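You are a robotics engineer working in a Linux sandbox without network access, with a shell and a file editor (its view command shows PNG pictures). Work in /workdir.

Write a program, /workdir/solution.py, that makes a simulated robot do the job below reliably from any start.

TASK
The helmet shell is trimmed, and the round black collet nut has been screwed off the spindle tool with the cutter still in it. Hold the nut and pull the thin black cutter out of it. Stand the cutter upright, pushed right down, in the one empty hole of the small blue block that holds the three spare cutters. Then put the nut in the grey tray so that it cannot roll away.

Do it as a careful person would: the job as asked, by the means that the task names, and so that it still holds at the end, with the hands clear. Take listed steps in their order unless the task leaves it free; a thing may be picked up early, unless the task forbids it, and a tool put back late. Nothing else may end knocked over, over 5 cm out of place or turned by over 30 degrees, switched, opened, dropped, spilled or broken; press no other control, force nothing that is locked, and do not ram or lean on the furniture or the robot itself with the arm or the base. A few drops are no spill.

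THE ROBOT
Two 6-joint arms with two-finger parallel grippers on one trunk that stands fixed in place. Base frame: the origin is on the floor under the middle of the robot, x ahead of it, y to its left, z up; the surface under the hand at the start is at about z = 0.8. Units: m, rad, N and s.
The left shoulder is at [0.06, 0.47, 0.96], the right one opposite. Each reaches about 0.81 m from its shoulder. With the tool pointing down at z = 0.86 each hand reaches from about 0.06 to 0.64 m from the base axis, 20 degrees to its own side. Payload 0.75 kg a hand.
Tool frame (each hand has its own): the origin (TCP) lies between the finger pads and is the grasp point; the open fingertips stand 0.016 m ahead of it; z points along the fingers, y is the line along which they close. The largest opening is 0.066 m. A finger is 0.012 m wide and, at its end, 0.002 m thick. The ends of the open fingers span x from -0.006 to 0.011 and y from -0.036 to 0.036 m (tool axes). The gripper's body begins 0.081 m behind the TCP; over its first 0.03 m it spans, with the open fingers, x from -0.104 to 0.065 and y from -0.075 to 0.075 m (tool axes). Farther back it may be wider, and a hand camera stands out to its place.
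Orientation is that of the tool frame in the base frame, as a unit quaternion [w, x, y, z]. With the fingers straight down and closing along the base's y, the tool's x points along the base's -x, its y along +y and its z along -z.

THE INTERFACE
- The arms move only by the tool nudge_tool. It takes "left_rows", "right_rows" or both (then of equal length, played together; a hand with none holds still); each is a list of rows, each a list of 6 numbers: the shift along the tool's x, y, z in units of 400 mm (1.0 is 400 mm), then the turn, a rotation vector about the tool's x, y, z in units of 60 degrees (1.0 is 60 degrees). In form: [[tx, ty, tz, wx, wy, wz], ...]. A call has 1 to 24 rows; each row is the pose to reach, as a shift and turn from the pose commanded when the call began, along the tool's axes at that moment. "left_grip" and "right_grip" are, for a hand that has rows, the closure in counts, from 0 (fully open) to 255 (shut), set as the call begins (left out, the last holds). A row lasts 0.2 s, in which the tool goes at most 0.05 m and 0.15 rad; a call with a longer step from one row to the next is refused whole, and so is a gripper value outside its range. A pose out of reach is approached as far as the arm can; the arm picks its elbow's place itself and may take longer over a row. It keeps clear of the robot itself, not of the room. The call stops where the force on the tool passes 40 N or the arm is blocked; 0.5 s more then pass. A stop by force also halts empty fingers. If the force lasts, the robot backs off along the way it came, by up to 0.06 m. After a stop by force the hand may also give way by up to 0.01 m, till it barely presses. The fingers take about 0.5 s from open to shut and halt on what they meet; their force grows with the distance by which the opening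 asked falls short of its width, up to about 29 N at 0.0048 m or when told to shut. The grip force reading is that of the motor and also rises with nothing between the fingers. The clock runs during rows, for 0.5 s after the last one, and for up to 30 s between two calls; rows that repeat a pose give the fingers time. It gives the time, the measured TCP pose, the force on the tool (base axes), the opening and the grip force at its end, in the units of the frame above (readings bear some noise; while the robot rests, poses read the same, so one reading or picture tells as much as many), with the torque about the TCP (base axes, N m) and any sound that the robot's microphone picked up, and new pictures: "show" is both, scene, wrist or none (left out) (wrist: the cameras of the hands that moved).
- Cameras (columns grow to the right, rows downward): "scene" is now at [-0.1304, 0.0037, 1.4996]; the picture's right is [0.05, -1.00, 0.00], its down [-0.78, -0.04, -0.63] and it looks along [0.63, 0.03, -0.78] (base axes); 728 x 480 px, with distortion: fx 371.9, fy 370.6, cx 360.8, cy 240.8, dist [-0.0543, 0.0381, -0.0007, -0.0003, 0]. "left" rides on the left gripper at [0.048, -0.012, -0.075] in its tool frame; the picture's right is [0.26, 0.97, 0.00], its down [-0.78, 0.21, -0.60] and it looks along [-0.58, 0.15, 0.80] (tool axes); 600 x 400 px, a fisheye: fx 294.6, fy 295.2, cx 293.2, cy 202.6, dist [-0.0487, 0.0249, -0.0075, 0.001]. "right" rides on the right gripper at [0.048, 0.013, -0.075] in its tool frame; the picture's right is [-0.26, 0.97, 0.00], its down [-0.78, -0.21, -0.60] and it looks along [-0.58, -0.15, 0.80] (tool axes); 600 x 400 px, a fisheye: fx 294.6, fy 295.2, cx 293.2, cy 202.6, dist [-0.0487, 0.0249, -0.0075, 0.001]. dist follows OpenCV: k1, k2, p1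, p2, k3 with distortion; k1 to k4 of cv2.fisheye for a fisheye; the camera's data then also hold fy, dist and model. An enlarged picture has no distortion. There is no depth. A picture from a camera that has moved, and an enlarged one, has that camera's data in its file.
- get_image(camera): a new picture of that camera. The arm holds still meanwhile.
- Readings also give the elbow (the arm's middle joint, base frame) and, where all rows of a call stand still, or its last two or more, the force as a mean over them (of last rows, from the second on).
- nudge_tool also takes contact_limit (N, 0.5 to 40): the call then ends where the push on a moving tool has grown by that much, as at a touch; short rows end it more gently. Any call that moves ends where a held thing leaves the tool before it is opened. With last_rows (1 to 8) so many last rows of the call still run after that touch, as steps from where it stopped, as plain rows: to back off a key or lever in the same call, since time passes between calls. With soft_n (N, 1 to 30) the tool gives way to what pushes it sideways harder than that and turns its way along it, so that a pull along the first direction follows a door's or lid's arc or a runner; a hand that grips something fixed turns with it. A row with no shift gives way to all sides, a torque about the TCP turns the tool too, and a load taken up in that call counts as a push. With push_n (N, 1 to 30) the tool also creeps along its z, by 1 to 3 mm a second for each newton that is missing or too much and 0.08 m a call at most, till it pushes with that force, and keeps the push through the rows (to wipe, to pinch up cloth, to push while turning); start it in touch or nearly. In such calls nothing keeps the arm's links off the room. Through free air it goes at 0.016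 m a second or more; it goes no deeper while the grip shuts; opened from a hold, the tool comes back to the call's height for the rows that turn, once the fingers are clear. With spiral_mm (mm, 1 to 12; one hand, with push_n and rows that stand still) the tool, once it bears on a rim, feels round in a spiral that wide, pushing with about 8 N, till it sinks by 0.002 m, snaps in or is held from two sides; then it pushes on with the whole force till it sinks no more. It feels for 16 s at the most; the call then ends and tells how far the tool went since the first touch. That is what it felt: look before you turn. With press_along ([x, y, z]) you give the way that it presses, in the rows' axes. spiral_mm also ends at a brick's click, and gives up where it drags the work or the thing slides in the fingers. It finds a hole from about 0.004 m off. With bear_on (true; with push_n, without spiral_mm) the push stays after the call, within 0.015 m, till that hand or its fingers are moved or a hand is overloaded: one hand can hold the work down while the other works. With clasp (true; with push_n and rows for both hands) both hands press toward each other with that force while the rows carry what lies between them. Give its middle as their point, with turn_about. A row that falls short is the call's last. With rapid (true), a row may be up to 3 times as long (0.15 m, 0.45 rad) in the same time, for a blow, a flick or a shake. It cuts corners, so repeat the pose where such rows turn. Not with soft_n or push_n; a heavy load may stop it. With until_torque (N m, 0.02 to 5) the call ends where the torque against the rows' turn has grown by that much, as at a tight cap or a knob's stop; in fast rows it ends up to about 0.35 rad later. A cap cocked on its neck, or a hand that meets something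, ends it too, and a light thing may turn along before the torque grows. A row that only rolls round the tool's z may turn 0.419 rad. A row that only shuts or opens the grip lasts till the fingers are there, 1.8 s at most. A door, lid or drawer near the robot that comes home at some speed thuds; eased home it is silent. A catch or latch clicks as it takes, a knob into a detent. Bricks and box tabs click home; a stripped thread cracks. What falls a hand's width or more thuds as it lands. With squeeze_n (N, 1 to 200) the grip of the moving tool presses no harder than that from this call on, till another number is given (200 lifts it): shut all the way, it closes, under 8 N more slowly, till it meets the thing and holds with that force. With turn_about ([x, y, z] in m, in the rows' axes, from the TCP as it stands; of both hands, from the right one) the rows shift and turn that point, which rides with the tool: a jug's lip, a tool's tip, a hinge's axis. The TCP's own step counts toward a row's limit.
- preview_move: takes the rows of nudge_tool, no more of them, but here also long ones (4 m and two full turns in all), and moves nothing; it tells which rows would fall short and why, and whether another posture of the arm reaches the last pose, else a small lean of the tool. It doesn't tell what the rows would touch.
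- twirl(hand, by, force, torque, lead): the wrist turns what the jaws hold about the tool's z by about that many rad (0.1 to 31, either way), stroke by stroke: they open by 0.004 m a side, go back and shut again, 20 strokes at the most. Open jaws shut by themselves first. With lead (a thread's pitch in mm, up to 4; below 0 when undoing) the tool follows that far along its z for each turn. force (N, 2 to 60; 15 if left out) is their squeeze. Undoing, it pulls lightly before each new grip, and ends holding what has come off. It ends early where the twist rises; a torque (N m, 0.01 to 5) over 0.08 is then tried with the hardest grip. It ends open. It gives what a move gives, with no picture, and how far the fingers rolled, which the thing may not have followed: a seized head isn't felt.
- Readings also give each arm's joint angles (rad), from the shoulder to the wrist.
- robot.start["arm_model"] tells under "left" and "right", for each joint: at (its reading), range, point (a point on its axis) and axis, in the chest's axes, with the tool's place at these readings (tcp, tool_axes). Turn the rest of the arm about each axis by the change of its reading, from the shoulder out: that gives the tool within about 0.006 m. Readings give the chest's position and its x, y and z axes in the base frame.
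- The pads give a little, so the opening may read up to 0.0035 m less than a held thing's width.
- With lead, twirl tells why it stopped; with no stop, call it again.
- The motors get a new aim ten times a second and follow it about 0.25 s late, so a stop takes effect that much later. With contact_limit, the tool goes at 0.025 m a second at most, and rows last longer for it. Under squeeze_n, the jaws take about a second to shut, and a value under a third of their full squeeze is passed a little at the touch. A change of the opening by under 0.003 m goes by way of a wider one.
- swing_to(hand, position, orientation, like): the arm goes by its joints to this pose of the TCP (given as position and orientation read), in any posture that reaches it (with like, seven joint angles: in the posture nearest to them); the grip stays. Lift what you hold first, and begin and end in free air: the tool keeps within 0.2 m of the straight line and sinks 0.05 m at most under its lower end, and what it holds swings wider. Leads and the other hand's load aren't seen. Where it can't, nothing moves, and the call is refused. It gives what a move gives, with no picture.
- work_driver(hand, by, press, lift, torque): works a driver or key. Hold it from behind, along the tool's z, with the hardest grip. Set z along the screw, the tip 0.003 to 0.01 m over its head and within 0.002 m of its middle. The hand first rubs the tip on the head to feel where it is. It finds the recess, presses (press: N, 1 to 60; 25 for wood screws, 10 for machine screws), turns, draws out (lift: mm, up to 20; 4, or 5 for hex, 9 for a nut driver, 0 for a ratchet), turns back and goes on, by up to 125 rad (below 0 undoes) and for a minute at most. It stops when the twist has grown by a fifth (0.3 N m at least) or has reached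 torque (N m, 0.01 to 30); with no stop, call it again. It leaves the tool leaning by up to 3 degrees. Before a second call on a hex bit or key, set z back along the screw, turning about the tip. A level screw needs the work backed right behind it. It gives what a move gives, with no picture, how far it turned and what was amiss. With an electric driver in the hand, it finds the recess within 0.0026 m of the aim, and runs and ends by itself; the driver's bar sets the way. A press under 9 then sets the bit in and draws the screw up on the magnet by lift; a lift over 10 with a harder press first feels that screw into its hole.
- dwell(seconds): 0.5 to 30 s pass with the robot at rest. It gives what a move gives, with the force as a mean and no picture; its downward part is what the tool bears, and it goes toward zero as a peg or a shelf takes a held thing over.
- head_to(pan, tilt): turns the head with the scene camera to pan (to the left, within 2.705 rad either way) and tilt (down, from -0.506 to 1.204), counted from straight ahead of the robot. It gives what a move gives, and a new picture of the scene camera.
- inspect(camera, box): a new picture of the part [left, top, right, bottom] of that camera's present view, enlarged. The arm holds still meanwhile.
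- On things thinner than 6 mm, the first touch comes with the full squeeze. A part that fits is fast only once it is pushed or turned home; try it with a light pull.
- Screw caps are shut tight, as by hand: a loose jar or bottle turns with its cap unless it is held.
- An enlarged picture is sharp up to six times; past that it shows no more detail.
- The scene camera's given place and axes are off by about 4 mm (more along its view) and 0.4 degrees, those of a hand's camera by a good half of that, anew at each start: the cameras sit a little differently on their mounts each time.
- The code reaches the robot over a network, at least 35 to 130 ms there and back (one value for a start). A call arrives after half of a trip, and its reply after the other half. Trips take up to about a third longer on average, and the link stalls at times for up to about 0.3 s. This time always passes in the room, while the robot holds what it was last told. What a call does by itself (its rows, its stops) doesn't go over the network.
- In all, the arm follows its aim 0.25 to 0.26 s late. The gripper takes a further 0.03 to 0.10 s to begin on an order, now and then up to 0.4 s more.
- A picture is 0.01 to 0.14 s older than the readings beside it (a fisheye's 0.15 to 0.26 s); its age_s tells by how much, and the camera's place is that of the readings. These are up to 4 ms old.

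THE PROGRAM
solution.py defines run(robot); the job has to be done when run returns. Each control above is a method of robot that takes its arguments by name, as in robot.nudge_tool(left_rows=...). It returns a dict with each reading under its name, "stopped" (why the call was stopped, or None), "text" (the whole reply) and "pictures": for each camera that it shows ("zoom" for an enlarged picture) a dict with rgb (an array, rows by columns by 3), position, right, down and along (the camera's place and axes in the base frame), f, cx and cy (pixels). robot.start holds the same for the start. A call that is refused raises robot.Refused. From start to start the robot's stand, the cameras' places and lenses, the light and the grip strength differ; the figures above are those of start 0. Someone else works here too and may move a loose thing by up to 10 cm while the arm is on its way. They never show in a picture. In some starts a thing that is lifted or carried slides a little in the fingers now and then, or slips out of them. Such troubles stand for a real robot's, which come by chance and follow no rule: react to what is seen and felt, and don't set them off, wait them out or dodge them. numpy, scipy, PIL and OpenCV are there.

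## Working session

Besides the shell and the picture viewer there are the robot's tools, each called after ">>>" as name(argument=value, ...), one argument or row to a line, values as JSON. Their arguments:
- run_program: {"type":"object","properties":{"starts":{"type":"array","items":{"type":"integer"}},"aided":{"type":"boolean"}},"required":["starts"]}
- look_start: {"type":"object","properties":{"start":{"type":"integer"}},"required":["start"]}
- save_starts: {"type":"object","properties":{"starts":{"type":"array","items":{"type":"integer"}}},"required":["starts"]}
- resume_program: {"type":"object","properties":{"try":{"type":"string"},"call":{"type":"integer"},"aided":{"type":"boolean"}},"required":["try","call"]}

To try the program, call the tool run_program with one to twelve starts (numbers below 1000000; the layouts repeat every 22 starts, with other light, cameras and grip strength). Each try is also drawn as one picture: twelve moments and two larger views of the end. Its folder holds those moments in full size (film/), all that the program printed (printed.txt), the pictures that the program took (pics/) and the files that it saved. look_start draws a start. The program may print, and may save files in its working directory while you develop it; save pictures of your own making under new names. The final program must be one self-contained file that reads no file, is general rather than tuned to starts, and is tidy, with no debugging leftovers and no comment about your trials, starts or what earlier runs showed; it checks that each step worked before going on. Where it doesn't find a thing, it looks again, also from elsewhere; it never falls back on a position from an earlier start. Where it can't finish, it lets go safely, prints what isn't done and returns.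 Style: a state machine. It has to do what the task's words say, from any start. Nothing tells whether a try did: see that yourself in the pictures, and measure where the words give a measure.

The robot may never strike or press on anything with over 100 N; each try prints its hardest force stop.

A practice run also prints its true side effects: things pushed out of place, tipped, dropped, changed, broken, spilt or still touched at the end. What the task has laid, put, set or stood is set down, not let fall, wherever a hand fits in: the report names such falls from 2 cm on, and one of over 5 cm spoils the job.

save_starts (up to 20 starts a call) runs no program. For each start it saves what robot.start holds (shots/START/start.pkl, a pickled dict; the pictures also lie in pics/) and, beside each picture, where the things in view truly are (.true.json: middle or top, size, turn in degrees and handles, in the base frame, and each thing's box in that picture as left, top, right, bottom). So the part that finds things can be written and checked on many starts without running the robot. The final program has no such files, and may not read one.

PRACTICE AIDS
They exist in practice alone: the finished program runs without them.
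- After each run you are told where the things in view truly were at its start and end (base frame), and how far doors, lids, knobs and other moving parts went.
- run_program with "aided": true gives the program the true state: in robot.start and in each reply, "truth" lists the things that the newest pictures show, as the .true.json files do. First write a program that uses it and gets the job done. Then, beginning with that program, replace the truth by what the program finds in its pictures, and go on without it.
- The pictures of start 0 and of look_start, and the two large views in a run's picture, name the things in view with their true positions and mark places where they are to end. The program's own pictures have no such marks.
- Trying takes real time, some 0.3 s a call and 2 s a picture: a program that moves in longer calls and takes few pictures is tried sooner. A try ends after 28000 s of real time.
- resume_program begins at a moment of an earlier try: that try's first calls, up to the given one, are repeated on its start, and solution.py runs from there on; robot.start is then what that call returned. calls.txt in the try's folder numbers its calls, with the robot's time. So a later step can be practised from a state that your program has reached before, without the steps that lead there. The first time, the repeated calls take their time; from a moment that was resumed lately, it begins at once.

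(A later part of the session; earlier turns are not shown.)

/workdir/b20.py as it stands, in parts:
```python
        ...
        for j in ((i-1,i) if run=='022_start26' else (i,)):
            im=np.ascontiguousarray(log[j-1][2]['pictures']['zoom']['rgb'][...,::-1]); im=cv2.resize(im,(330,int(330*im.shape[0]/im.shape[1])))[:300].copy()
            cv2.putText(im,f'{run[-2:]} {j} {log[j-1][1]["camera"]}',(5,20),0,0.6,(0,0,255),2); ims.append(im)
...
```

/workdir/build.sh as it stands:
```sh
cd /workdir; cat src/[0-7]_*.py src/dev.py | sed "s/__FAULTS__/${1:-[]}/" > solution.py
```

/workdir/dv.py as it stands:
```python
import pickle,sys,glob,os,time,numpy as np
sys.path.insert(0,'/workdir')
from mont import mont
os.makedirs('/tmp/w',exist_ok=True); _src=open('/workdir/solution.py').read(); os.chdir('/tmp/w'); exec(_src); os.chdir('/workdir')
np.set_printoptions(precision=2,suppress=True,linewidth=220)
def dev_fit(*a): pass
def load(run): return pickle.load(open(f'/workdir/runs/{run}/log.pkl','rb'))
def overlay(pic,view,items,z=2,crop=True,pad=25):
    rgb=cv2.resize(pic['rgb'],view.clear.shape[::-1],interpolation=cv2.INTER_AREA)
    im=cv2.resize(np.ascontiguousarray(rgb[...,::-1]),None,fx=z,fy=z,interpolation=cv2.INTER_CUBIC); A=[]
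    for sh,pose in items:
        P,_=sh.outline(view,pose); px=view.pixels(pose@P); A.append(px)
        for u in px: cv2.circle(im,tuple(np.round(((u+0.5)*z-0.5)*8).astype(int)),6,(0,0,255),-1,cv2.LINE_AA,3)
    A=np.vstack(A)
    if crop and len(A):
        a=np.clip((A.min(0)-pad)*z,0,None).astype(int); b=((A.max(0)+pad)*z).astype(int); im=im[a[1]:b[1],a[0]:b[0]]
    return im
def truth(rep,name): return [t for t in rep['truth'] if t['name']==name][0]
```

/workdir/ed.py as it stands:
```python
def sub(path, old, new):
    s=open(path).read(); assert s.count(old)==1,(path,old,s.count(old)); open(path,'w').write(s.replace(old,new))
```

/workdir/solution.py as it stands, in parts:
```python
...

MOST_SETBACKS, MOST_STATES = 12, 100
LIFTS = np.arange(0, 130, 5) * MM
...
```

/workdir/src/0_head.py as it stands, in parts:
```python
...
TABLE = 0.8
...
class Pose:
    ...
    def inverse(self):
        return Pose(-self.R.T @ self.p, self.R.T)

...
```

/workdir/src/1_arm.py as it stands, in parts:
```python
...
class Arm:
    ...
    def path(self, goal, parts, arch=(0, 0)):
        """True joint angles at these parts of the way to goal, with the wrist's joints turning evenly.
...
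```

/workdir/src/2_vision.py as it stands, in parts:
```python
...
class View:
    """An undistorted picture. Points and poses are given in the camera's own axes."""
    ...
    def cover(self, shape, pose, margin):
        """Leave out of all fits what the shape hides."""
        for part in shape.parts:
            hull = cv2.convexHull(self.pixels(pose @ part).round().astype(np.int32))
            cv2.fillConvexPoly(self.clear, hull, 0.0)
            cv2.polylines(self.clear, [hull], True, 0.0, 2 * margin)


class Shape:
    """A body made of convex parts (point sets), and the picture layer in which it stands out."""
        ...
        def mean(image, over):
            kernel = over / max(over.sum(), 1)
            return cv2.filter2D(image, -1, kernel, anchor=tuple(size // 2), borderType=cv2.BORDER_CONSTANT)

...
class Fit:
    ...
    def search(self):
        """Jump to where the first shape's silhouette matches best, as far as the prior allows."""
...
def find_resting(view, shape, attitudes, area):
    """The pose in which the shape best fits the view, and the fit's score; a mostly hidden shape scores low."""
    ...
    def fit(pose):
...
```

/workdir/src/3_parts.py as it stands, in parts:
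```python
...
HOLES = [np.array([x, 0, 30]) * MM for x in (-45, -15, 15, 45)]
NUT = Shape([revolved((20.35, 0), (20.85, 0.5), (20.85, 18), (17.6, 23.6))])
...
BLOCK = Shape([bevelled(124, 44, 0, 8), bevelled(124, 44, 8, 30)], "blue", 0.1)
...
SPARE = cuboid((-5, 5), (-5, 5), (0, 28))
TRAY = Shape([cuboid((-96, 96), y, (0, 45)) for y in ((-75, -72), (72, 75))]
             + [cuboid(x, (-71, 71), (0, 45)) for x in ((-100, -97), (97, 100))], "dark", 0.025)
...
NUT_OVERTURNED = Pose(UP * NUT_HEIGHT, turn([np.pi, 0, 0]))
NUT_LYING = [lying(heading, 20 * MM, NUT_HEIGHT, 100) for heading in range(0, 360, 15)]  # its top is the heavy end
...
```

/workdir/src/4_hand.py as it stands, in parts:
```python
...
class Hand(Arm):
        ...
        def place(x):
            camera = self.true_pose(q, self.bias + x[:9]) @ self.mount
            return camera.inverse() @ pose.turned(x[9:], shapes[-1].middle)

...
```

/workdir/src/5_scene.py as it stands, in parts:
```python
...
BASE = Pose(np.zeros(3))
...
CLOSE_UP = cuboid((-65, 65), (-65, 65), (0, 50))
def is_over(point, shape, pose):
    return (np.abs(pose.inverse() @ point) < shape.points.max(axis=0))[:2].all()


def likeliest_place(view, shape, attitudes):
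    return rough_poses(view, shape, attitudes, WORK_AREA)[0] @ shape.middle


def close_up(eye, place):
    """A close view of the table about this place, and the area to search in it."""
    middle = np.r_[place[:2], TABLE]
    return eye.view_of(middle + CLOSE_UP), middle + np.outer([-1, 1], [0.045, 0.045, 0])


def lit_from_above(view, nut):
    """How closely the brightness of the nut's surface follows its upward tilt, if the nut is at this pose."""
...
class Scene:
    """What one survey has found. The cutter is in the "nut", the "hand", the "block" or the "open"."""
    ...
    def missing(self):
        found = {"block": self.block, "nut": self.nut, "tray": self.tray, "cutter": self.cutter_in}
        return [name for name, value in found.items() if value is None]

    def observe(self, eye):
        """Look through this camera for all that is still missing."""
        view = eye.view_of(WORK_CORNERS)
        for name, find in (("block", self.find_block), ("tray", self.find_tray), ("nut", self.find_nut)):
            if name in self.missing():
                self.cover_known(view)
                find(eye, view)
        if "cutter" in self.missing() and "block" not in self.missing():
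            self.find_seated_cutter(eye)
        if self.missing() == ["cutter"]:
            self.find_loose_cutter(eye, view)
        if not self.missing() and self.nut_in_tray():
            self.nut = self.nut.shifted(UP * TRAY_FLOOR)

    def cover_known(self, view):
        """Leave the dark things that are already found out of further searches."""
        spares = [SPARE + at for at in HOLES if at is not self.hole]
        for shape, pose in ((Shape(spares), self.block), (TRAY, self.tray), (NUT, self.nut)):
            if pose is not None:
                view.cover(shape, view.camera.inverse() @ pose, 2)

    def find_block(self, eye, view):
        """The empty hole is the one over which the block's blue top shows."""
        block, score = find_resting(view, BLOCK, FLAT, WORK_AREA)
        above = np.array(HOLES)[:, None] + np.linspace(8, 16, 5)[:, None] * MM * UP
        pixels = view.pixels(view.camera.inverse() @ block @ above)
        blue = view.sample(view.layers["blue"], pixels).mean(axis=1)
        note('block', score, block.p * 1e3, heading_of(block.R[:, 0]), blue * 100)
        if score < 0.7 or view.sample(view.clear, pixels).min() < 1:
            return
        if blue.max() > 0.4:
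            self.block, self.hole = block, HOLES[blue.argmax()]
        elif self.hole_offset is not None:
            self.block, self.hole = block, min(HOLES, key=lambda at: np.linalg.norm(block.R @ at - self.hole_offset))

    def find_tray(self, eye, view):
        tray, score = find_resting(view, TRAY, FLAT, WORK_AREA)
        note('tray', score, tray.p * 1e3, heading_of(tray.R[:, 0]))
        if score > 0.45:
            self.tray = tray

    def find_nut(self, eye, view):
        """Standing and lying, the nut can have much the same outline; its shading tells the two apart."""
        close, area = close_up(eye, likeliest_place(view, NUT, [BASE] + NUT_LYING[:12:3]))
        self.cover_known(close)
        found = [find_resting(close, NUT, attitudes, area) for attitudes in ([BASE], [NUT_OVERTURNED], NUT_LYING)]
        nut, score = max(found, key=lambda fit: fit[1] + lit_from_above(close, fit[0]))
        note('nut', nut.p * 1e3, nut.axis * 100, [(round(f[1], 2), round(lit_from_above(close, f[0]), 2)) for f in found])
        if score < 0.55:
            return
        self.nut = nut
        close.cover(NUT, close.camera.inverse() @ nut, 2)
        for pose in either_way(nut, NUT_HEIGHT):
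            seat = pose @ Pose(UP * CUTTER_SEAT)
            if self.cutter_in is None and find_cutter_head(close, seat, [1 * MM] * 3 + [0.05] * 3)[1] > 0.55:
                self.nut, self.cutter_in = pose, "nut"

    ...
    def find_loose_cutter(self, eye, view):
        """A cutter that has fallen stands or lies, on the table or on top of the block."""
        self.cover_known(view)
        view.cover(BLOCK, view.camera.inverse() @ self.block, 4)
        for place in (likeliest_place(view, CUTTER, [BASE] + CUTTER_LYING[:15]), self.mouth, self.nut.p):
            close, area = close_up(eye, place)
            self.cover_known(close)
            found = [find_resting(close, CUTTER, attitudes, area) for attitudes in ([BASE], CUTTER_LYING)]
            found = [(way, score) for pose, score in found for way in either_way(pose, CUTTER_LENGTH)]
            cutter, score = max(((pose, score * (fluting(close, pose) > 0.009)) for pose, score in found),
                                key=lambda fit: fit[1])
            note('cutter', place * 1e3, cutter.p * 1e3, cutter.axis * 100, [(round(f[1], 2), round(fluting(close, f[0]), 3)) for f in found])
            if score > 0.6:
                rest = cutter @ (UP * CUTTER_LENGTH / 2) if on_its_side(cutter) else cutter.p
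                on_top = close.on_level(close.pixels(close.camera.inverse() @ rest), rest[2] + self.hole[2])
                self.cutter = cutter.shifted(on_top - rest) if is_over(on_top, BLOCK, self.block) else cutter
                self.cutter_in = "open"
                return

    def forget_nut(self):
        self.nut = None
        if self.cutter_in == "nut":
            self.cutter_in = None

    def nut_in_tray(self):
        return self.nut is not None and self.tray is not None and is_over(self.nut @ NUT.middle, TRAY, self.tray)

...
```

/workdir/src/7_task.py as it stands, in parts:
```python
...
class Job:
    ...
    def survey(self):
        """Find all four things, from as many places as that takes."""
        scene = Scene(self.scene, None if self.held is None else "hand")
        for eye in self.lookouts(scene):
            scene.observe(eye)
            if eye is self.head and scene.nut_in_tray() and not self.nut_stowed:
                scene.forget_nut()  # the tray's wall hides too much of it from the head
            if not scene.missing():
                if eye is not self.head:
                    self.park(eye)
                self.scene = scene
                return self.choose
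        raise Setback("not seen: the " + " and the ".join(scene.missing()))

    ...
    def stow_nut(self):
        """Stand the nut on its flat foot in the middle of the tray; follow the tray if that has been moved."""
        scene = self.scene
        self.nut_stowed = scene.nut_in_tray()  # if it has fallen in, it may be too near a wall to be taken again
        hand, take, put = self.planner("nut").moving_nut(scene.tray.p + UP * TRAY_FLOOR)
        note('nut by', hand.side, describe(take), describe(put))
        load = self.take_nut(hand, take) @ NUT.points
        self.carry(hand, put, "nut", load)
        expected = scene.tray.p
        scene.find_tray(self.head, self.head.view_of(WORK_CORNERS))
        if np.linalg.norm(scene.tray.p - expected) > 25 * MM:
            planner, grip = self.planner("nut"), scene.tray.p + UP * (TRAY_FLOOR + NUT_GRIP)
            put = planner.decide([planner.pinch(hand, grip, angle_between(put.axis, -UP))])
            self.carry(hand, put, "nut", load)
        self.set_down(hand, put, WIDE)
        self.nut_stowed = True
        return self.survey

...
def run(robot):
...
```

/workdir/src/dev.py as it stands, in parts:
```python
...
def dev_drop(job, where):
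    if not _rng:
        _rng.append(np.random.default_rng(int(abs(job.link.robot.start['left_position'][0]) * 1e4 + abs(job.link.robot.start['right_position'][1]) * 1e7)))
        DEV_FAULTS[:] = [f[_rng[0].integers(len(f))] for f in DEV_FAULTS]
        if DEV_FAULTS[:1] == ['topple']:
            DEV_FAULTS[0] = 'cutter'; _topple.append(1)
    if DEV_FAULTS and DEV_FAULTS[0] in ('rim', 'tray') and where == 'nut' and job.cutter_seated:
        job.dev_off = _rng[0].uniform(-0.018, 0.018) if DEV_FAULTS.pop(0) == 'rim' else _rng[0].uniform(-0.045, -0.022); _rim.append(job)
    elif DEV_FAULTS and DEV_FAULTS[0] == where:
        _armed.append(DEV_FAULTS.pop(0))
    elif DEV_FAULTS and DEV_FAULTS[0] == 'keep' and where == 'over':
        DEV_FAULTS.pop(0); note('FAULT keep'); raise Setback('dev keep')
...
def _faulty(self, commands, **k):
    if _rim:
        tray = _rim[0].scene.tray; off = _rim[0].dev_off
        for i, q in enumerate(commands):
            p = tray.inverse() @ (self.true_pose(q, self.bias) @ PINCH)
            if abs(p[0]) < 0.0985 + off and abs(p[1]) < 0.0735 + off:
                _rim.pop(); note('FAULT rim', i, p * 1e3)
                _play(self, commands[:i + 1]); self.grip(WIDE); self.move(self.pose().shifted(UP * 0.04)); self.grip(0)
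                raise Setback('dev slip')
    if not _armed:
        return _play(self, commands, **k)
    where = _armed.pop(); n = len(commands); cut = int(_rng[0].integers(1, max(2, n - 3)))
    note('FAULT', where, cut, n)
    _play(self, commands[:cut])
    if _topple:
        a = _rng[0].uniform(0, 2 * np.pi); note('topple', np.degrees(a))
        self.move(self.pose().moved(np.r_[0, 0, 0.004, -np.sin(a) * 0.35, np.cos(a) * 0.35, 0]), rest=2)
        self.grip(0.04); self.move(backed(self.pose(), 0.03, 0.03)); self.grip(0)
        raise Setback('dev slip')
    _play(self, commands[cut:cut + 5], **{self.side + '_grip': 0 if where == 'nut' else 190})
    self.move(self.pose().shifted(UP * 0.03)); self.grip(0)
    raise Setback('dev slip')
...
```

View /workdir/m.png

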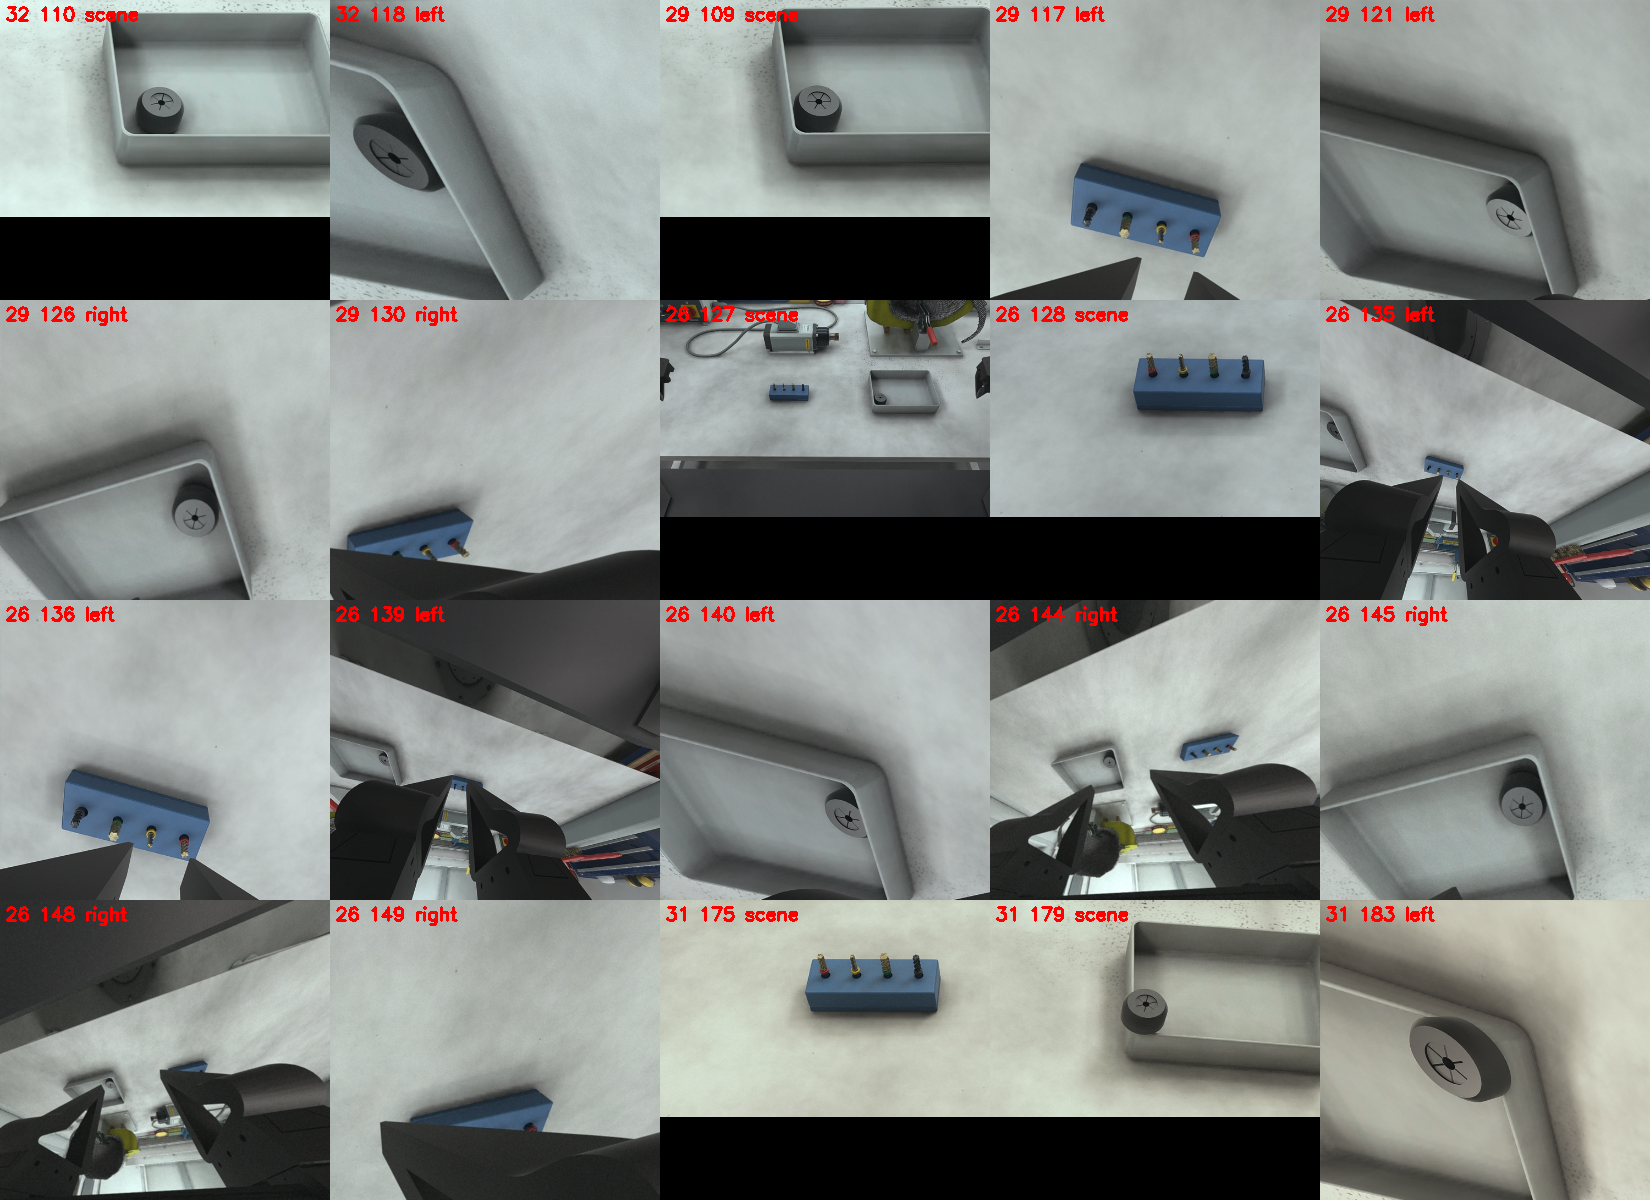

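```bash
cd /workdir && python - <<'E'
from ed import sub
sub('src/7_task.py','''            if eye is self.head and scene.nut_in_tray() and not self.nut_stowed:
                scene.forget_nut()  # the tray's wall hides too much of it from the head
''','')
sub('src/5_scene.py','''    def forget_nut(self):
        self.nut = None
        if self.cutter_in == "nut":
            self.cutter_in = None

''','')
sub('src/5_scene.py','''        return self.nut is not None and self.tray is not None and is_over(self.nut @ NUT.middle, TRAY, self.tray)''','''        return is_over(self.nut @ NUT.middle, TRAY, self.tray)''')
sub('src/5_scene.py','''    def cover_known(self, view):
        """Leave the dark things that are already found out of further searches."""
        spares = [SPARE + at for at in HOLES if at is not self.hole]
        for shape, pose in ((Shape(spares), self.block), (TRAY, self.tray), (NUT, self.nut)):
            if pose is not None:
                view.cover(shape, view.camera.inverse() @ pose, 2)
''','''    def cover_known(self, view):
        """Leave the spare cutters and the nut, once they are found, out of further searches."""
        spares = [SPARE + at for at in HOLES if at is not self.hole]
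        for shape, pose in ((Shape(spares), self.block), (NUT, self.nut)):
            if pose is not None:
                view.cover(shape, view.camera.inverse() @ pose, 2)

    def close_up(self, eye, place):
        """A close view of the table about this place, less what stands before it, and the area to search."""
        middle = np.r_[place[:2], TABLE]
        view = eye.view_of(middle + CLOSE_UP)
        self.cover_known(view)
        for wall in TRAY.parts if self.tray else ():
            across = wall.mean(axis=0) * [1, 1, 0]
            if np.prod((self.tray.inverse() @ [view.camera.p, middle] - across) @ across) < 0:
                view.cover(Shape([wall]), view.camera.inverse() @ self.tray, 2)
        return view, middle + np.outer([-1, 1], [0.045, 0.045, 0])
''')
sub('src/5_scene.py','''def close_up(eye, place):
    """A close view of the table about this place, and the area to search in it."""
    middle = np.r_[place[:2], TABLE]
    return eye.view_of(middle + CLOSE_UP), middle + np.outer([-1, 1], [0.045, 0.045, 0])


''','')
sub('src/5_scene.py','''        close, area = close_up(eye, likeliest_place(view, NUT, [BASE] + NUT_LYING[:12:3]))
        self.cover_known(close)
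''','''        close, area = self.close_up(eye, likeliest_place(view, NUT, [BASE] + NUT_LYING[:12:3]))
''')
sub('src/5_scene.py','''            close, area = close_up(eye, place)
            self.cover_known(close)
''','''            close, area = self.close_up(eye, place)
''')
sub('src/5_scene.py','''        view.cover(BLOCK, view.camera.inverse() @ self.block, 4)
''','''        for shape, pose in ((BLOCK, self.block), (TRAY, self.tray)):
            view.cover(shape, view.camera.inverse() @ pose, 3)
''')
E
sh build.sh; cat > b21.py <<'E'
from dv import *
import re
from multiprocessing import Pool
G=Scene.observe.__globals__
def one(run):
    out=[]
    try: start,log=load(run); notes=open(f'/workdir/runs/{run}/notes.txt').read()
    except Exception: return out
    after=int(re.search(r'\[(\d+)\] FAULT rim',notes).group(1)) if 'FAULT rim' in notes else 1e9
    sc0=None; n=0
    for m in re.finditer(r'\[(\d+)\] nut \[([^\]]*)\] \[([^\]]*)\] (.*)',notes):
        i=int(m.group(1))
        if log[i-1][1].get('camera')!='scene' or log[i-2][0]!='inspect': continue
        if i>after:
            n+=1
            if n>2: break
        G['note']=lambda *a: res.append(a) if a[0]=='nut' else None
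        res=[]; sc=Scene(sc0); v=View(log[i-2][2]['pictures']['zoom'],1500)
        pos=[r for c,k,r in log[:i] if 'left_position' in r][-1]
        sc.find_block(None,v)
        if sc.block is None: continue
        sc0=sc; sc.cover_known(v); sc.find_tray(None,v)
        old=np.array(m.group(2).split(),float); oax=np.array(m.group(3).split(),float)
        seen=[]
        class Eye:
            def view_of(s,p): seen.append(p.mean(0)); return View(log[i-1][2]['pictures']['zoom'],1500)
        sc.cutter_in='block'; sc.find_nut(Eye(),v)
        a=res[0]; d=np.linalg.norm(a[1]-old)
        if i>after or d>3: out.append(f'{run[:3]}/{run[9:]} {i} {"F" if i>after else ""} place {(seen[0][:2]*1e3).round()} new {a[1].round()} {a[2].round()} {a[3]} | old {old.round()} {oax.round()}')
        else: out.append(None)
    return out
runs=[os.path.basename(d) for d in sorted(glob.glob('/workdir/runs/0*')) if os.path.basename(d)[:3] in ('018','019','020','021','022')]
with Pool(8) as p: R=sum(p.map(one,runs),[])
print(len(R),'same',R.count(None))
for r in R:
    if r: print(re.sub(r'\.(?=[ \]])','',re.sub(' +',' ',r)))
E
nproc; time python b21.py
```

```text
2
177 same 123
018/25 258 place [ 513 -115] new [ 513 -123 822] [ 14 97 -17] [(0.24, -0.23), (0.25, -0.05), (0.3, 0.2)] | old [ 454 -187 800] [ 0 0 100]
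018/26 185 place [ 518 -166] new [ 516 -170 822] [ 19 97 -17] [(0.27, -0.25), (0.27, -0.1), (0.3, 0.22)] | old [ 453 -233 800] [ 0 0 100]
018/27 197 place [518 -50] new [521 -56 822] [ 12 98 -17] [(0.2, 0.06), (0.24, 0.17), (0.28, 0.3)] | old [ 452 -131 800] [ 0 0 100]
018/28 175 place [ 525 -116] new [ 523 -122 822] [ 13 98 -17] [(0.22, -0.16), (0.25, -0.04), (0.29, 0.1)] | old [ 458 -195 800] [ 0 0 100]
018/29 214 place [ 521 -167] new [ 521 -176 822] [ -2 98 -17] [(0.19, -0.21), (0.22, -0.16), (0.38, 0.04)] | old [ 455 -238 800] [ 0 0 100]
018/30 155 place [520 -62] new [520 -68 822] [ 19 97 -17] [(0.19, 0.01), (0.23, 0.1), (0.28, 0.24)] | old [ 454 -138 800] [ 0 0 100]
019/31 125 F place [ 526 -109] new [ 527 -115 822] [ 20 96 -17] [(0.24, -0.18), (0.26, 0.02), (0.31, 0.29)] | old [ 410 -170 821] [94 35 0]
019/31 128 F place [ 526 -105] new [ 527 -113 822] [ 12 98 -17] [(0.21, -0.09), (0.25, 0.04), (0.28, 0.2)] | old [ 425 -168 800] [ 0 0 100]
019/32 107 F place [505 0] new [510 2 822] [-97 -17 -17] [(0.55, 0.47), (0.6, 0.38), (0.99, 0.76)] | old [491 -0 821] [100 10 0]
019/32 110 F place [496 1] new [511 2 822] [-97 -16 -17] [(0.55, 0.47), (0.6, 0.41), (0.99, 0.76)] | old [492 -1 821] [98 19 0]
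019/33 109 F place [419 59] new [434 57 822] [-98 10 -17] [(0.42, 0.07), (0.49, 0.07), (0.82, 0.71)] | old [431 57 821] [-100 4 0]
019/33 112 F place [429 59] new [435 56 822] [-98 10 -17] [(0.45, 0.1), (0.49, 0.14), (0.78, 0.73)] | old [432 57 821] [-100 4 0]
019/34 122 F place [ 516 -107] new [ 534 -113 800] [ 0 0 100] [(0.17, 0.46), (0.22, 0.03), (0.46, -0.02)] | old [ 453 -190 800] [ 0 0 100]
019/34 125 F place [ 517 -106] new [ 516 -114 822] [ 16 97 -17] [(0.26, -0.23), (0.24, -0.03), (0.31, -0.05)] | old [ 452 -190 800] [ 0 0 100]
019/35 109 F place [ 382 -116] new [ 392 -117 800] [ 0 0 100] [(0.84, 0.99), (0.84, 0.54), (0.87, 0.5)] | old [ 392 -117 800] [ 0 0 100]
019/35 134 F place [ 521 -167] new [ 522 -174 822] [ 14 97 -17] [(0.25, -0.24), (0.26, -0.07), (0.29, 0.22)] | old [ 458 -248 800] [ 0 0 100]
019/36 112 F place [390 25] new [397 23 824] [ 0 -0 -100] [(0.79, 0.15), (0.79, 0.26), (0.77, -0.36)] | old [400 23 800] [ 0 0 100]
019/36 125 F place [390 25] new [397 23 824] [ 0 -0 -100] [(0.8, 0.14), (0.81, 0.26), (0.78, -0.35)] | old [400 24 800] [ 0 0 100]
020/31 139 F place [ 526 -109] new [587 426 800] [ 0 0 100] [(0.0, 0.7), (0.0, 0.55), (0.0, 0.31)] | old [418 204 822] [ 16 97 -17]
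020/31 143 F place [ 527 -108] new [ 526 -114 822] [ 18 97 -17] [(0.24, -0.09), (0.25, 0.02), (0.3, 0.27)] | old [ 425 -220 822] [-98 -9 -17]
020/32 127 F place [ 517 -170] new [ 533 -166 822] [-98 -3 -17] [(0.25, -0.23), (0.25, -0.06), (0.28, 0.08)] | old [ 426 -220 800] [ 0 0 100]
020/32 134 F place [ 517 -170] new [ 532 -165 822] [-98 -1 -17] [(0.25, -0.23), (0.27, -0.06), (0.29, 0.07)] | old [ 426 -220 800] [ 0 0 100]
020/33 122 F place [310 -44] new [311 -44 800] [ 0 0 100] [(0.54, -0.16), (0.47, -0.17), (0.59, -0.55)] | old [311 -44 800] [ 0 0 100]
020/33 126 F place [305 -43] new [312 -44 800] [ 0 0 100] [(0.56, -0.14), (0.52, -0.3), (0.63, -0.56)] | old [312 -44 800] [ 0 0 100]
020/34 111 F place [ 512 -103] new [ 527 -106 822] [-98 7 -17] [(0.2, -0.15), (0.25, -0.07), (0.25, 0.24)] | old [ 409 -152 800] [ 0 0 100]
020/34 118 F place [ 512 -103] new [525 -96 822] [-96 -22 -17] [(0.18, -0.16), (0.14, 0.02), (0.25, 0.14)] | old [ 409 -152 800] [ 0 0 100]
020/35 123 F place [ 401 -103] new [ 412 -106 800] [ 0 0 100] [(0.86, 1.0), (0.86, 0.55), (0.84, 0.54)] | old [ 412 -106 800] [ 0 0 100]
020/35 149 F place [ 517 -170] new [ 515 -174 822] [ 11 98 -17] [(0.25, -0.28), (0.24, -0.13), (0.3, 0.24)] | old [ 460 -248 800] [ 0 0 100]
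020/36 108 F place [521 -65] new [475 -57 822] [ 25 -95 -17] [(0.0, 0.36), (0.0, 0.37), (0.0, 0.4)] | old [353 -16 822] [ 8 -98 -17]
020/36 112 F place [521 -63] new [474 -56 822] [ 26 -95 -17] [(0.03, -0.03), (0.02, -0.03), (0.05, 0.2)] | old [353 -16 822] [ 9 -98 -17]
021/28 109 F place [ 521 -119] new [ 500 -128 822] [ 5 98 -17] [(0.03, -0.55), (0.05, -0.31), (0.18, -0.22)] | old [402 -69 800] [ 0 0 100]
021/28 136 F place [ 521 -119] new [ 520 -105 822] [ 21 -96 -17] [(0.24, -0.21), (0.25, -0.03), (0.29, -0.06)] | old [ 459 -197 800] [ 0 0 100]
021/29 134 F place [ 529 -329] new [ 500 -344 822] [-25 95 -17] [(0.15, -0.45), (0.12, -0.4), (0.24, 0.17)] | old [ 461 -208 822] [ 96 21 -17]
021/29 145 F place [ 529 -329] new [ 496 -344 822] [-23 96 -17] [(0.14, -0.48), (0.13, -0.41), (0.22, 0.16)] | old [ 461 -208 822] [ 96 20 -17]
021/30 106 F place [377 21] new [393 28 822] [-83 -53 -17] [(0.4, 0.28), (0.37, 0.17), (0.74, 0.37)] | old [393 28 822] [-83 -53 -17]
021/30 133 F place [298 93] new [297 91 824] [ -0 -0 -100] [(0.65, 0.19), (0.62, 0.31), (0.52, -0.41)] | old [297 91 824] [ -0 -0 -100]
021/31 109 F place [ 531 -109] new [585 421 800] [ 0 0 100] [(0.0, 0.69), (0.0, 0.62), (0.0, 0.31)] | old [419 200 822] [ 16 97 -17]
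021/31 113 F place [ 530 -108] new [580 352 800] [ 0 0 100] [(0.0, 0.66), (0.0, 0.5), (0.0, 0.36)] | old [434 132 822] [-98 -4 -17]
021/32 106 F place [ 517 -168] new [ 531 -161 822] [-98 -7 -17] [(0.23, -0.24), (0.26, -0.09), (0.29, 0.08)] | old [ 421 -179 822] [-98 10 -17]
021/32 110 F place [ 519 -167] new [ 519 -172 822] [ 13 98 -17] [(0.24, -0.21), (0.25, -0.09), (0.29, 0.2)] | old [ 423 -179 822] [-98 11 -17]
021/34 122 F place [ 516 -101] new [ 524 -101 824] [ -0 -0 -100] [(0.25, -0.19), (0.27, 0.03), (0.32, -0.02)] | old [ 460 -141 800] [ 0 0 100]
021/34 133 F place [ 516 -101] new [ 524 -101 824] [ 0 -0 -100] [(0.23, -0.16), (0.25, 0.03), (0.31, -0.11)] | old [ 460 -141 800] [ 0 0 100]
022/26 128 F place [ 518 -169] new [572 353 800] [ 0 0 100] [(0.0, 0.65), (0.0, 0.57), (0.0, 0.32)] | old [414 152 824] [ 0 -0 -100]
022/26 132 F place [ 516 -166] new [563 374 800] [ 0 0 100] [(0.0, 0.57), (0.0, 0.5), (0.0, 0.3)] | old [422 153 822] [-98 -4 -17]
022/27 121 F place [ 429 -109] new [ 435 -110 824] [ 0 -0 -100] [(0.74, 0.23), (0.81, 0.86), (0.65, 0.11)] | old [ 435 -110 824] [ 0 -0 -100]
022/27 125 F place [520 -49] new [521 -56 822] [ 19 97 -17] [(0.15, 0.02), (0.2, 0.1), (0.28, 0.41)] | old [ 436 -110 824] [ -0 -0 -100]
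022/29 109 F place [ 520 -170] new [ 520 -176 822] [ -2 98 -17] [(0.27, -0.28), (0.2, -0.27), (0.38, 0.03)] | old [ 432 -175 800] [ 0 0 100]
022/29 113 F place [ 523 -167] new [ 520 -172 822] [ 12 98 -17] [(0.24, -0.21), (0.25, -0.05), (0.29, 0.04)] | old [ 433 -175 800] [ 0 0 100]
022/31 175 F place [ 531 -109] new [586 423 800] [ 0 0 100] [(0.0, 0.69), (0.0, 0.61), (0.0, 0.31)] | old [418 201 822] [ 17 97 -17]
022/31 179 F place [ 527 -108] new [ 528 -114 822] [ 15 97 -17] [(0.2, -0.16), (0.25, 0.03), (0.28, 0.22)] | old [ 442 -105 800] [ 0 0 100]
022/32 110 F place [ 517 -168] new [ 533 -169 822] [-97 15 -17] [(0.25, -0.24), (0.26, -0.06), (0.28, 0.15)] | old [ 434 -188 800] [ 0 0 100]
022/32 114 F place [ 523 -168] new [ 521 -173 822] [ 13 98 -17] [(0.24, -0.19), (0.25, -0.1), (0.29, 0.22)] | old [ 435 -188 800] [ 0 0 100]
022/34 105 F place [385 -28] new [384 -28 824] [ 0 -0 -100] [(0.83, 0.18), (0.79, 0.25), (0.8, -0.4)] | old [384 -28 824] [ 0 -0 -100]
022/34 134 F place [ 517 -106] new [ 524 -105 824] [ -0 -0 -100] [(0.24, -0.24), (0.28, -0.02), (0.3, -0.13)] | old [ 456 -180 800] [ 0 0 100]
real	3m33.588s
user	6m42.124s
sys	0m2.967s
```

```bash
cd /workdir && python - <<'E'
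from ed import sub
sub('src/5_scene.py','''        for name, find in (("block", self.find_block), ("tray", self.find_tray), ("nut", self.find_nut)):
            if name in self.missing():
                self.cover_known(view)
                find(eye, view)
        if "cutter" in self.missing() and "block" not in self.missing():
''','''        if self.block is None:
            self.find_block(view)
        if self.tray is None:
            self.find_tray(view)
        self.cover_known(view)
        for shape, pose in ((BLOCK, self.block), (TRAY, self.tray)):
            if pose is not None:
                view.cover(shape, view.camera.inverse() @ pose, 3)
        if self.nut is None:
            self.find_nut(eye, view)
        if self.cutter_in is None and self.block is not None:
''')
sub('src/5_scene.py','''        for shape, pose in ((BLOCK, self.block), (TRAY, self.tray)):
            view.cover(shape, view.camera.inverse() @ pose, 3)
        for place''','''        for place''')
sub('src/5_scene.py','def find_block(self, eye, view)','def find_block(self, view)')
sub('src/5_scene.py','def find_tray(self, eye, view)','def find_tray(self, view)')
sub('src/7_task.py','scene.find_tray(self.head, self.head','scene.find_tray(self.head')
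sub('b21.py','sc.find_block(None,v)','sc.find_block(v)')
sub('b21.py','sc0=sc; sc.cover_known(v); sc.find_tray(None,v)','''sc0=sc; sc.find_tray(v); sc.cover_known(v)
        if sc.tray is None: continue
        for sh,po in ((BLOCK,sc.block),(TRAY,sc.tray)): v.cover(sh,v.camera.inverse()@po,3)''')
sub('b21.py',"if i>after or d>3: out.append(f'{run[:3]}/{run[9:]} {i} {\"F\" if i>after else \"\"} place {(seen[0][:2]*1e3).round()} new {a[1].round()} {a[2].round()} {a[3]} | old {old.round()} {oax.round()}')",
"if d>3 or (i>after and n==1 and sc.nut is not None and sc.nut_in_tray()) or sc.nut is None: out.append(f'{run[:3]}/{run[9:]} {i} pl {(seen[0][:2]*1e3).round()} new {a[1].round()} {a[2].round()} {a[3]} | old {old[:2].round()}')")
sub('b21.py',"Pool(8)","Pool(2)")
E
sh build.sh; time python b21.py
```

```text
177 same 148
019/31 125 pl [ 421 -166] new [ 423 -168 824] [ 0 -0 -100] [(0.9, -0.47), (0.92, -0.08), (0.83, -0.52)] | old [ 410 -170]
019/31 128 pl [ 421 -167] new [ 422 -167 824] [ -0 -0 -100] [(0.94, -0.46), (0.93, -0.05), (0.88, -0.53)] | old [ 425 -168]
019/32 107 pl [505 0] new [510 2 822] [-97 -17 -17] [(0.55, 0.47), (0.6, 0.38), (0.99, 0.76)] | old [491 -0]
019/32 110 pl [496 1] new [511 2 822] [-97 -16 -17] [(0.55, 0.47), (0.6, 0.41), (0.99, 0.76)] | old [492 -1]
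019/33 109 pl [419 59] new [434 57 822] [-98 10 -17] [(0.42, 0.07), (0.49, 0.07), (0.82, 0.71)] | old [431 57]
019/33 112 pl [429 59] new [435 56 822] [-98 10 -17] [(0.45, 0.1), (0.49, 0.14), (0.78, 0.73)] | old [432 57]
019/34 122 pl [ 445 -187] new [ 453 -190 800] [ 0 0 100] [(0.66, 0.12), (0.63, 0.05), (0.65, -0.4)] | old [ 453 -190]
019/36 112 pl [390 25] new [397 23 824] [ 0 -0 -100] [(0.79, 0.15), (0.79, 0.26), (0.77, -0.36)] | old [400 23]
019/36 125 pl [390 25] new [397 23 824] [ 0 -0 -100] [(0.8, 0.14), (0.81, 0.26), (0.78, -0.35)] | old [400 24]
020/31 139 pl [ 415 -219] new [587 425 800] [ 0 0 100] [(0.0, 0.7), (0.0, 0.58), (0.0, 0.31)] | old [418 204]
020/32 127 pl [ 422 -218] new [ 426 -220 800] [ 0 0 100] [(0.61, -0.25), (0.54, -0.26), (0.57, -0.46)] | old [ 426 -220]
020/33 122 pl [310 -44] new [311 -44 800] [ 0 0 100] [(0.54, -0.16), (0.47, -0.17), (0.59, -0.55)] | old [311 -44]
020/34 111 pl [ 408 -151] new [ 409 -152 800] [ 0 0 100] [(0.54, -0.33), (0.49, -0.34), (0.67, -0.59)] | old [ 409 -152]
020/34 118 pl [ 408 -151] new [ 414 -153 800] [ 0 0 100] [(0.84, -0.24), (0.5, -0.33), (0.67, -0.59)] | old [ 409 -152]
020/36 108 pl [351 -28] new [354 -36 822] [ 1 98 -17] [(0.18, -0.63), (0.08, -0.63), (0.45, 0.66)] | old [353 -16]
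020/36 112 pl [351 -26] new [353 -36 822] [ 2 98 -17] [(0.12, -0.63), (0.09, -0.63), (0.52, 0.67)] | old [353 -16]
021/29 134 pl [ 460 -203] new [ 478 -209 822] [-91 37 -17] [(0.15, -0.15), (0.44, 0.21), (0.39, 0.61)] | old [ 461 -208]
021/29 145 pl [ 460 -203] new [ 477 -209 822] [-91 37 -17] [(0.43, 0.23), (0.44, 0.2), (0.38, 0.6)] | old [ 461 -208]
021/31 109 pl [ 421 -118] new [586 421 800] [ 0 0 100] [(0.0, 0.69), (0.0, 0.59), (0.0, 0.32)] | old [419 200]
021/31 113 pl [ 422 -117] new [580 352 800] [ 0 0 100] [(0.0, 0.65), (0.0, 0.51), (0.0, 0.34)] | old [434 132]
021/32 106 pl [ 417 -178] new [ 421 -179 822] [-98 11 -17] [(0.55, -0.85), (0.47, -0.84), (0.57, -0.25)] | old [ 421 -179]
021/32 110 pl [ 417 -178] new [ 423 -179 822] [-98 10 -17] [(0.56, -0.85), (0.46, -0.85), (0.54, -0.26)] | old [ 423 -179]
021/34 122 pl [ 448 -139] new [ 460 -141 800] [ 0 0 100] [(0.69, 0.15), (0.64, 0.06), (0.74, -0.27)] | old [ 460 -141]
022/26 128 pl [ 421 -174] new [573 354 800] [ 0 0 100] [(0.0, 0.64), (0.0, 0.58), (0.0, 0.31)] | old [414 152]
022/26 132 pl [ 420 -175] new [563 373 800] [ 0 0 100] [(0.0, 0.59), (0.0, 0.52), (0.0, 0.3)] | old [422 153]
022/27 121 pl [ 429 -109] new [ 435 -110 824] [ 0 -0 -100] [(0.74, 0.23), (0.81, 0.86), (0.65, 0.11)] | old [ 435 -110]
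022/29 109 pl [ 424 -175] new [ 432 -175 800] [ 0 0 100] [(0.93, 0.84), (0.9, 0.55), (0.97, 0.49)] | old [ 432 -175]
022/31 175 pl [ 435 -114] new [587 422 800] [ 0 0 100] [(0.0, 0.69), (0.0, 0.61), (0.0, 0.33)] | old [418 201]
022/32 110 pl [ 425 -185] new [ 434 -188 800] [ 0 0 100] [(0.8, 1.0), (0.8, 0.64), (0.82, 0.57)] | old [ 434 -188]
real	3m3.145s
user	5m49.759s
sys	0m1.231s
```

```bash
cd /workdir && python - <<'E'
from ed import sub
sub('src/5_scene.py','''        found = [find_resting(close, NUT, attitudes, area) for attitudes in ([BASE], [NUT_OVERTURNED], NUT_LYING)]
''','''        found = [find_resting(close, NUT, [attitude], area) for attitude in [BASE, NUT_OVERTURNED] + NUT_LYING]
''')
sub('src/5_scene.py','''[(round(f[1], 2), round(lit_from_above(close, f[0]), 2)) for f in found])
        if score < 0.55''','''[(round(f[1], 2), round(lit_from_above(close, f[0]), 2)) for f in found[:2] + [max(found[2:], key=lambda fit: fit[1] + lit_from_above(close, fit[0]))]])
        if score < 0.55''')
sub('b21.py',"a=res[0];","a=res[0]\n        if a[3][0][0]==0 and a[3][2][0]==0: continue\n        if i<after: MARG.append(round(sum(a[3][0])-max(sum(a[3][1]),sum(a[3][2])),2)); out.append(MARG[-1])\n       ")
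sub('b21.py',"def one(run):","MARG=[]\ndef one(run):")
sub('b21.py',"print(len(R)","print('margins',sorted(r for r in R if isinstance(r,float))[:8]); R=[r for r in R if not isinstance(r,float)]\nprint(len(R)")
sub('b21.py',"if d>3 or (i>after and n==1 and sc.nut is not None and sc.nut_in_tray()) or sc.nut is None:","if d>3 or sc.nut is None:")
E
sh build.sh; time python b21.py
```

```text
margins [0.27, 0.27, 0.28, 0.3, 0.3, 0.31, 0.32, 0.32]
171 same 153
019/31 125 pl [ 421 -166] new [ 423 -168 824] [ 0 -0 -100] [(0.9, -0.47), (0.92, -0.08), (0.88, -0.27)] | old [ 410 -170]
019/31 128 pl [ 421 -167] new [ 422 -167 824] [ -0 -0 -100] [(0.94, -0.46), (0.93, -0.05), (0.88, -0.28)] | old [ 425 -168]
019/32 107 pl [505 0] new [510 2 822] [-97 -17 -17] [(0.55, 0.47), (0.6, 0.38), (0.99, 0.76)] | old [491 -0]
019/32 110 pl [496 1] new [511 2 822] [-97 -18 -17] [(0.55, 0.47), (0.6, 0.41), (0.99, 0.77)] | old [492 -1]
019/33 109 pl [419 59] new [434 57 822] [-98 6 -17] [(0.42, 0.07), (0.49, 0.07), (0.83, 0.71)] | old [431 57]
019/33 112 pl [429 59] new [435 57 822] [-98 5 -17] [(0.45, 0.1), (0.49, 0.14), (0.85, 0.73)] | old [432 57]
019/36 112 pl [390 25] new [397 23 824] [ 0 -0 -100] [(0.79, 0.15), (0.79, 0.26), (0.61, -0.2)] | old [400 23]
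019/36 125 pl [390 25] new [397 23 824] [ 0 -0 -100] [(0.8, 0.14), (0.81, 0.26), (0.78, -0.35)] | old [400 24]
020/31 143 pl [ 416 -221] new [ 402 -221 822] [ 98 -4 -17] [(0.68, -0.84), (0.51, -0.42), (0.92, -0.11)] | old [ 425 -220]
020/33 122 pl [310 -44] new [311 -44 800] [ 0 0 100] [(0.54, -0.16), (0.47, -0.17), (0.65, -0.39)] | old [311 -44]
020/34 111 pl [ 408 -151] new [ 396 -149 822] [ 97 -19 -17] [(0.54, -0.33), (0.49, -0.34), (0.84, -0.2)] | old [ 409 -152]
020/34 118 pl [ 408 -151] new [ 396 -149 822] [ 96 -23 -17] [(0.84, -0.24), (0.5, -0.33), (0.86, -0.18)] | old [ 409 -152]
020/36 108 pl [351 -28] new [354 -36 822] [ 1 98 -17] [(0.18, -0.63), (0.08, -0.63), (0.45, 0.66)] | old [353 -16]
020/36 112 pl [351 -26] new [353 -36 822] [ 2 98 -17] [(0.12, -0.63), (0.09, -0.63), (0.52, 0.67)] | old [353 -16]
021/29 134 pl [ 460 -203] new [ 478 -213 822] [-71 68 -17] [(0.15, -0.15), (0.44, 0.21), (0.55, 0.75)] | old [ 461 -208]
021/29 145 pl [ 460 -203] new [ 478 -213 822] [-71 68 -17] [(0.43, 0.23), (0.44, 0.2), (0.59, 0.75)] | old [ 461 -208]
021/32 106 pl [ 417 -178] new [ 408 -169 822] [ 7 -98 -17] [(0.55, -0.85), (0.47, -0.84), (0.92, -0.14)] | old [ 421 -179]
021/32 110 pl [ 417 -178] new [ 409 -169 822] [ 7 -98 -17] [(0.56, -0.85), (0.46, -0.85), (0.89, -0.14)] | old [ 423 -179]
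real	2m59.119s
user	5m44.900s
sys	0m1.022s
```

```bash
cd /workdir && sh build.sh "[['rim','tray']]"; sed -i 's/^MOST_SETBACKS, MOST_STATES = 12/MOST_SETBACKS, MOST_STATES = 6/' solution.py
```

```text
(no output)
```

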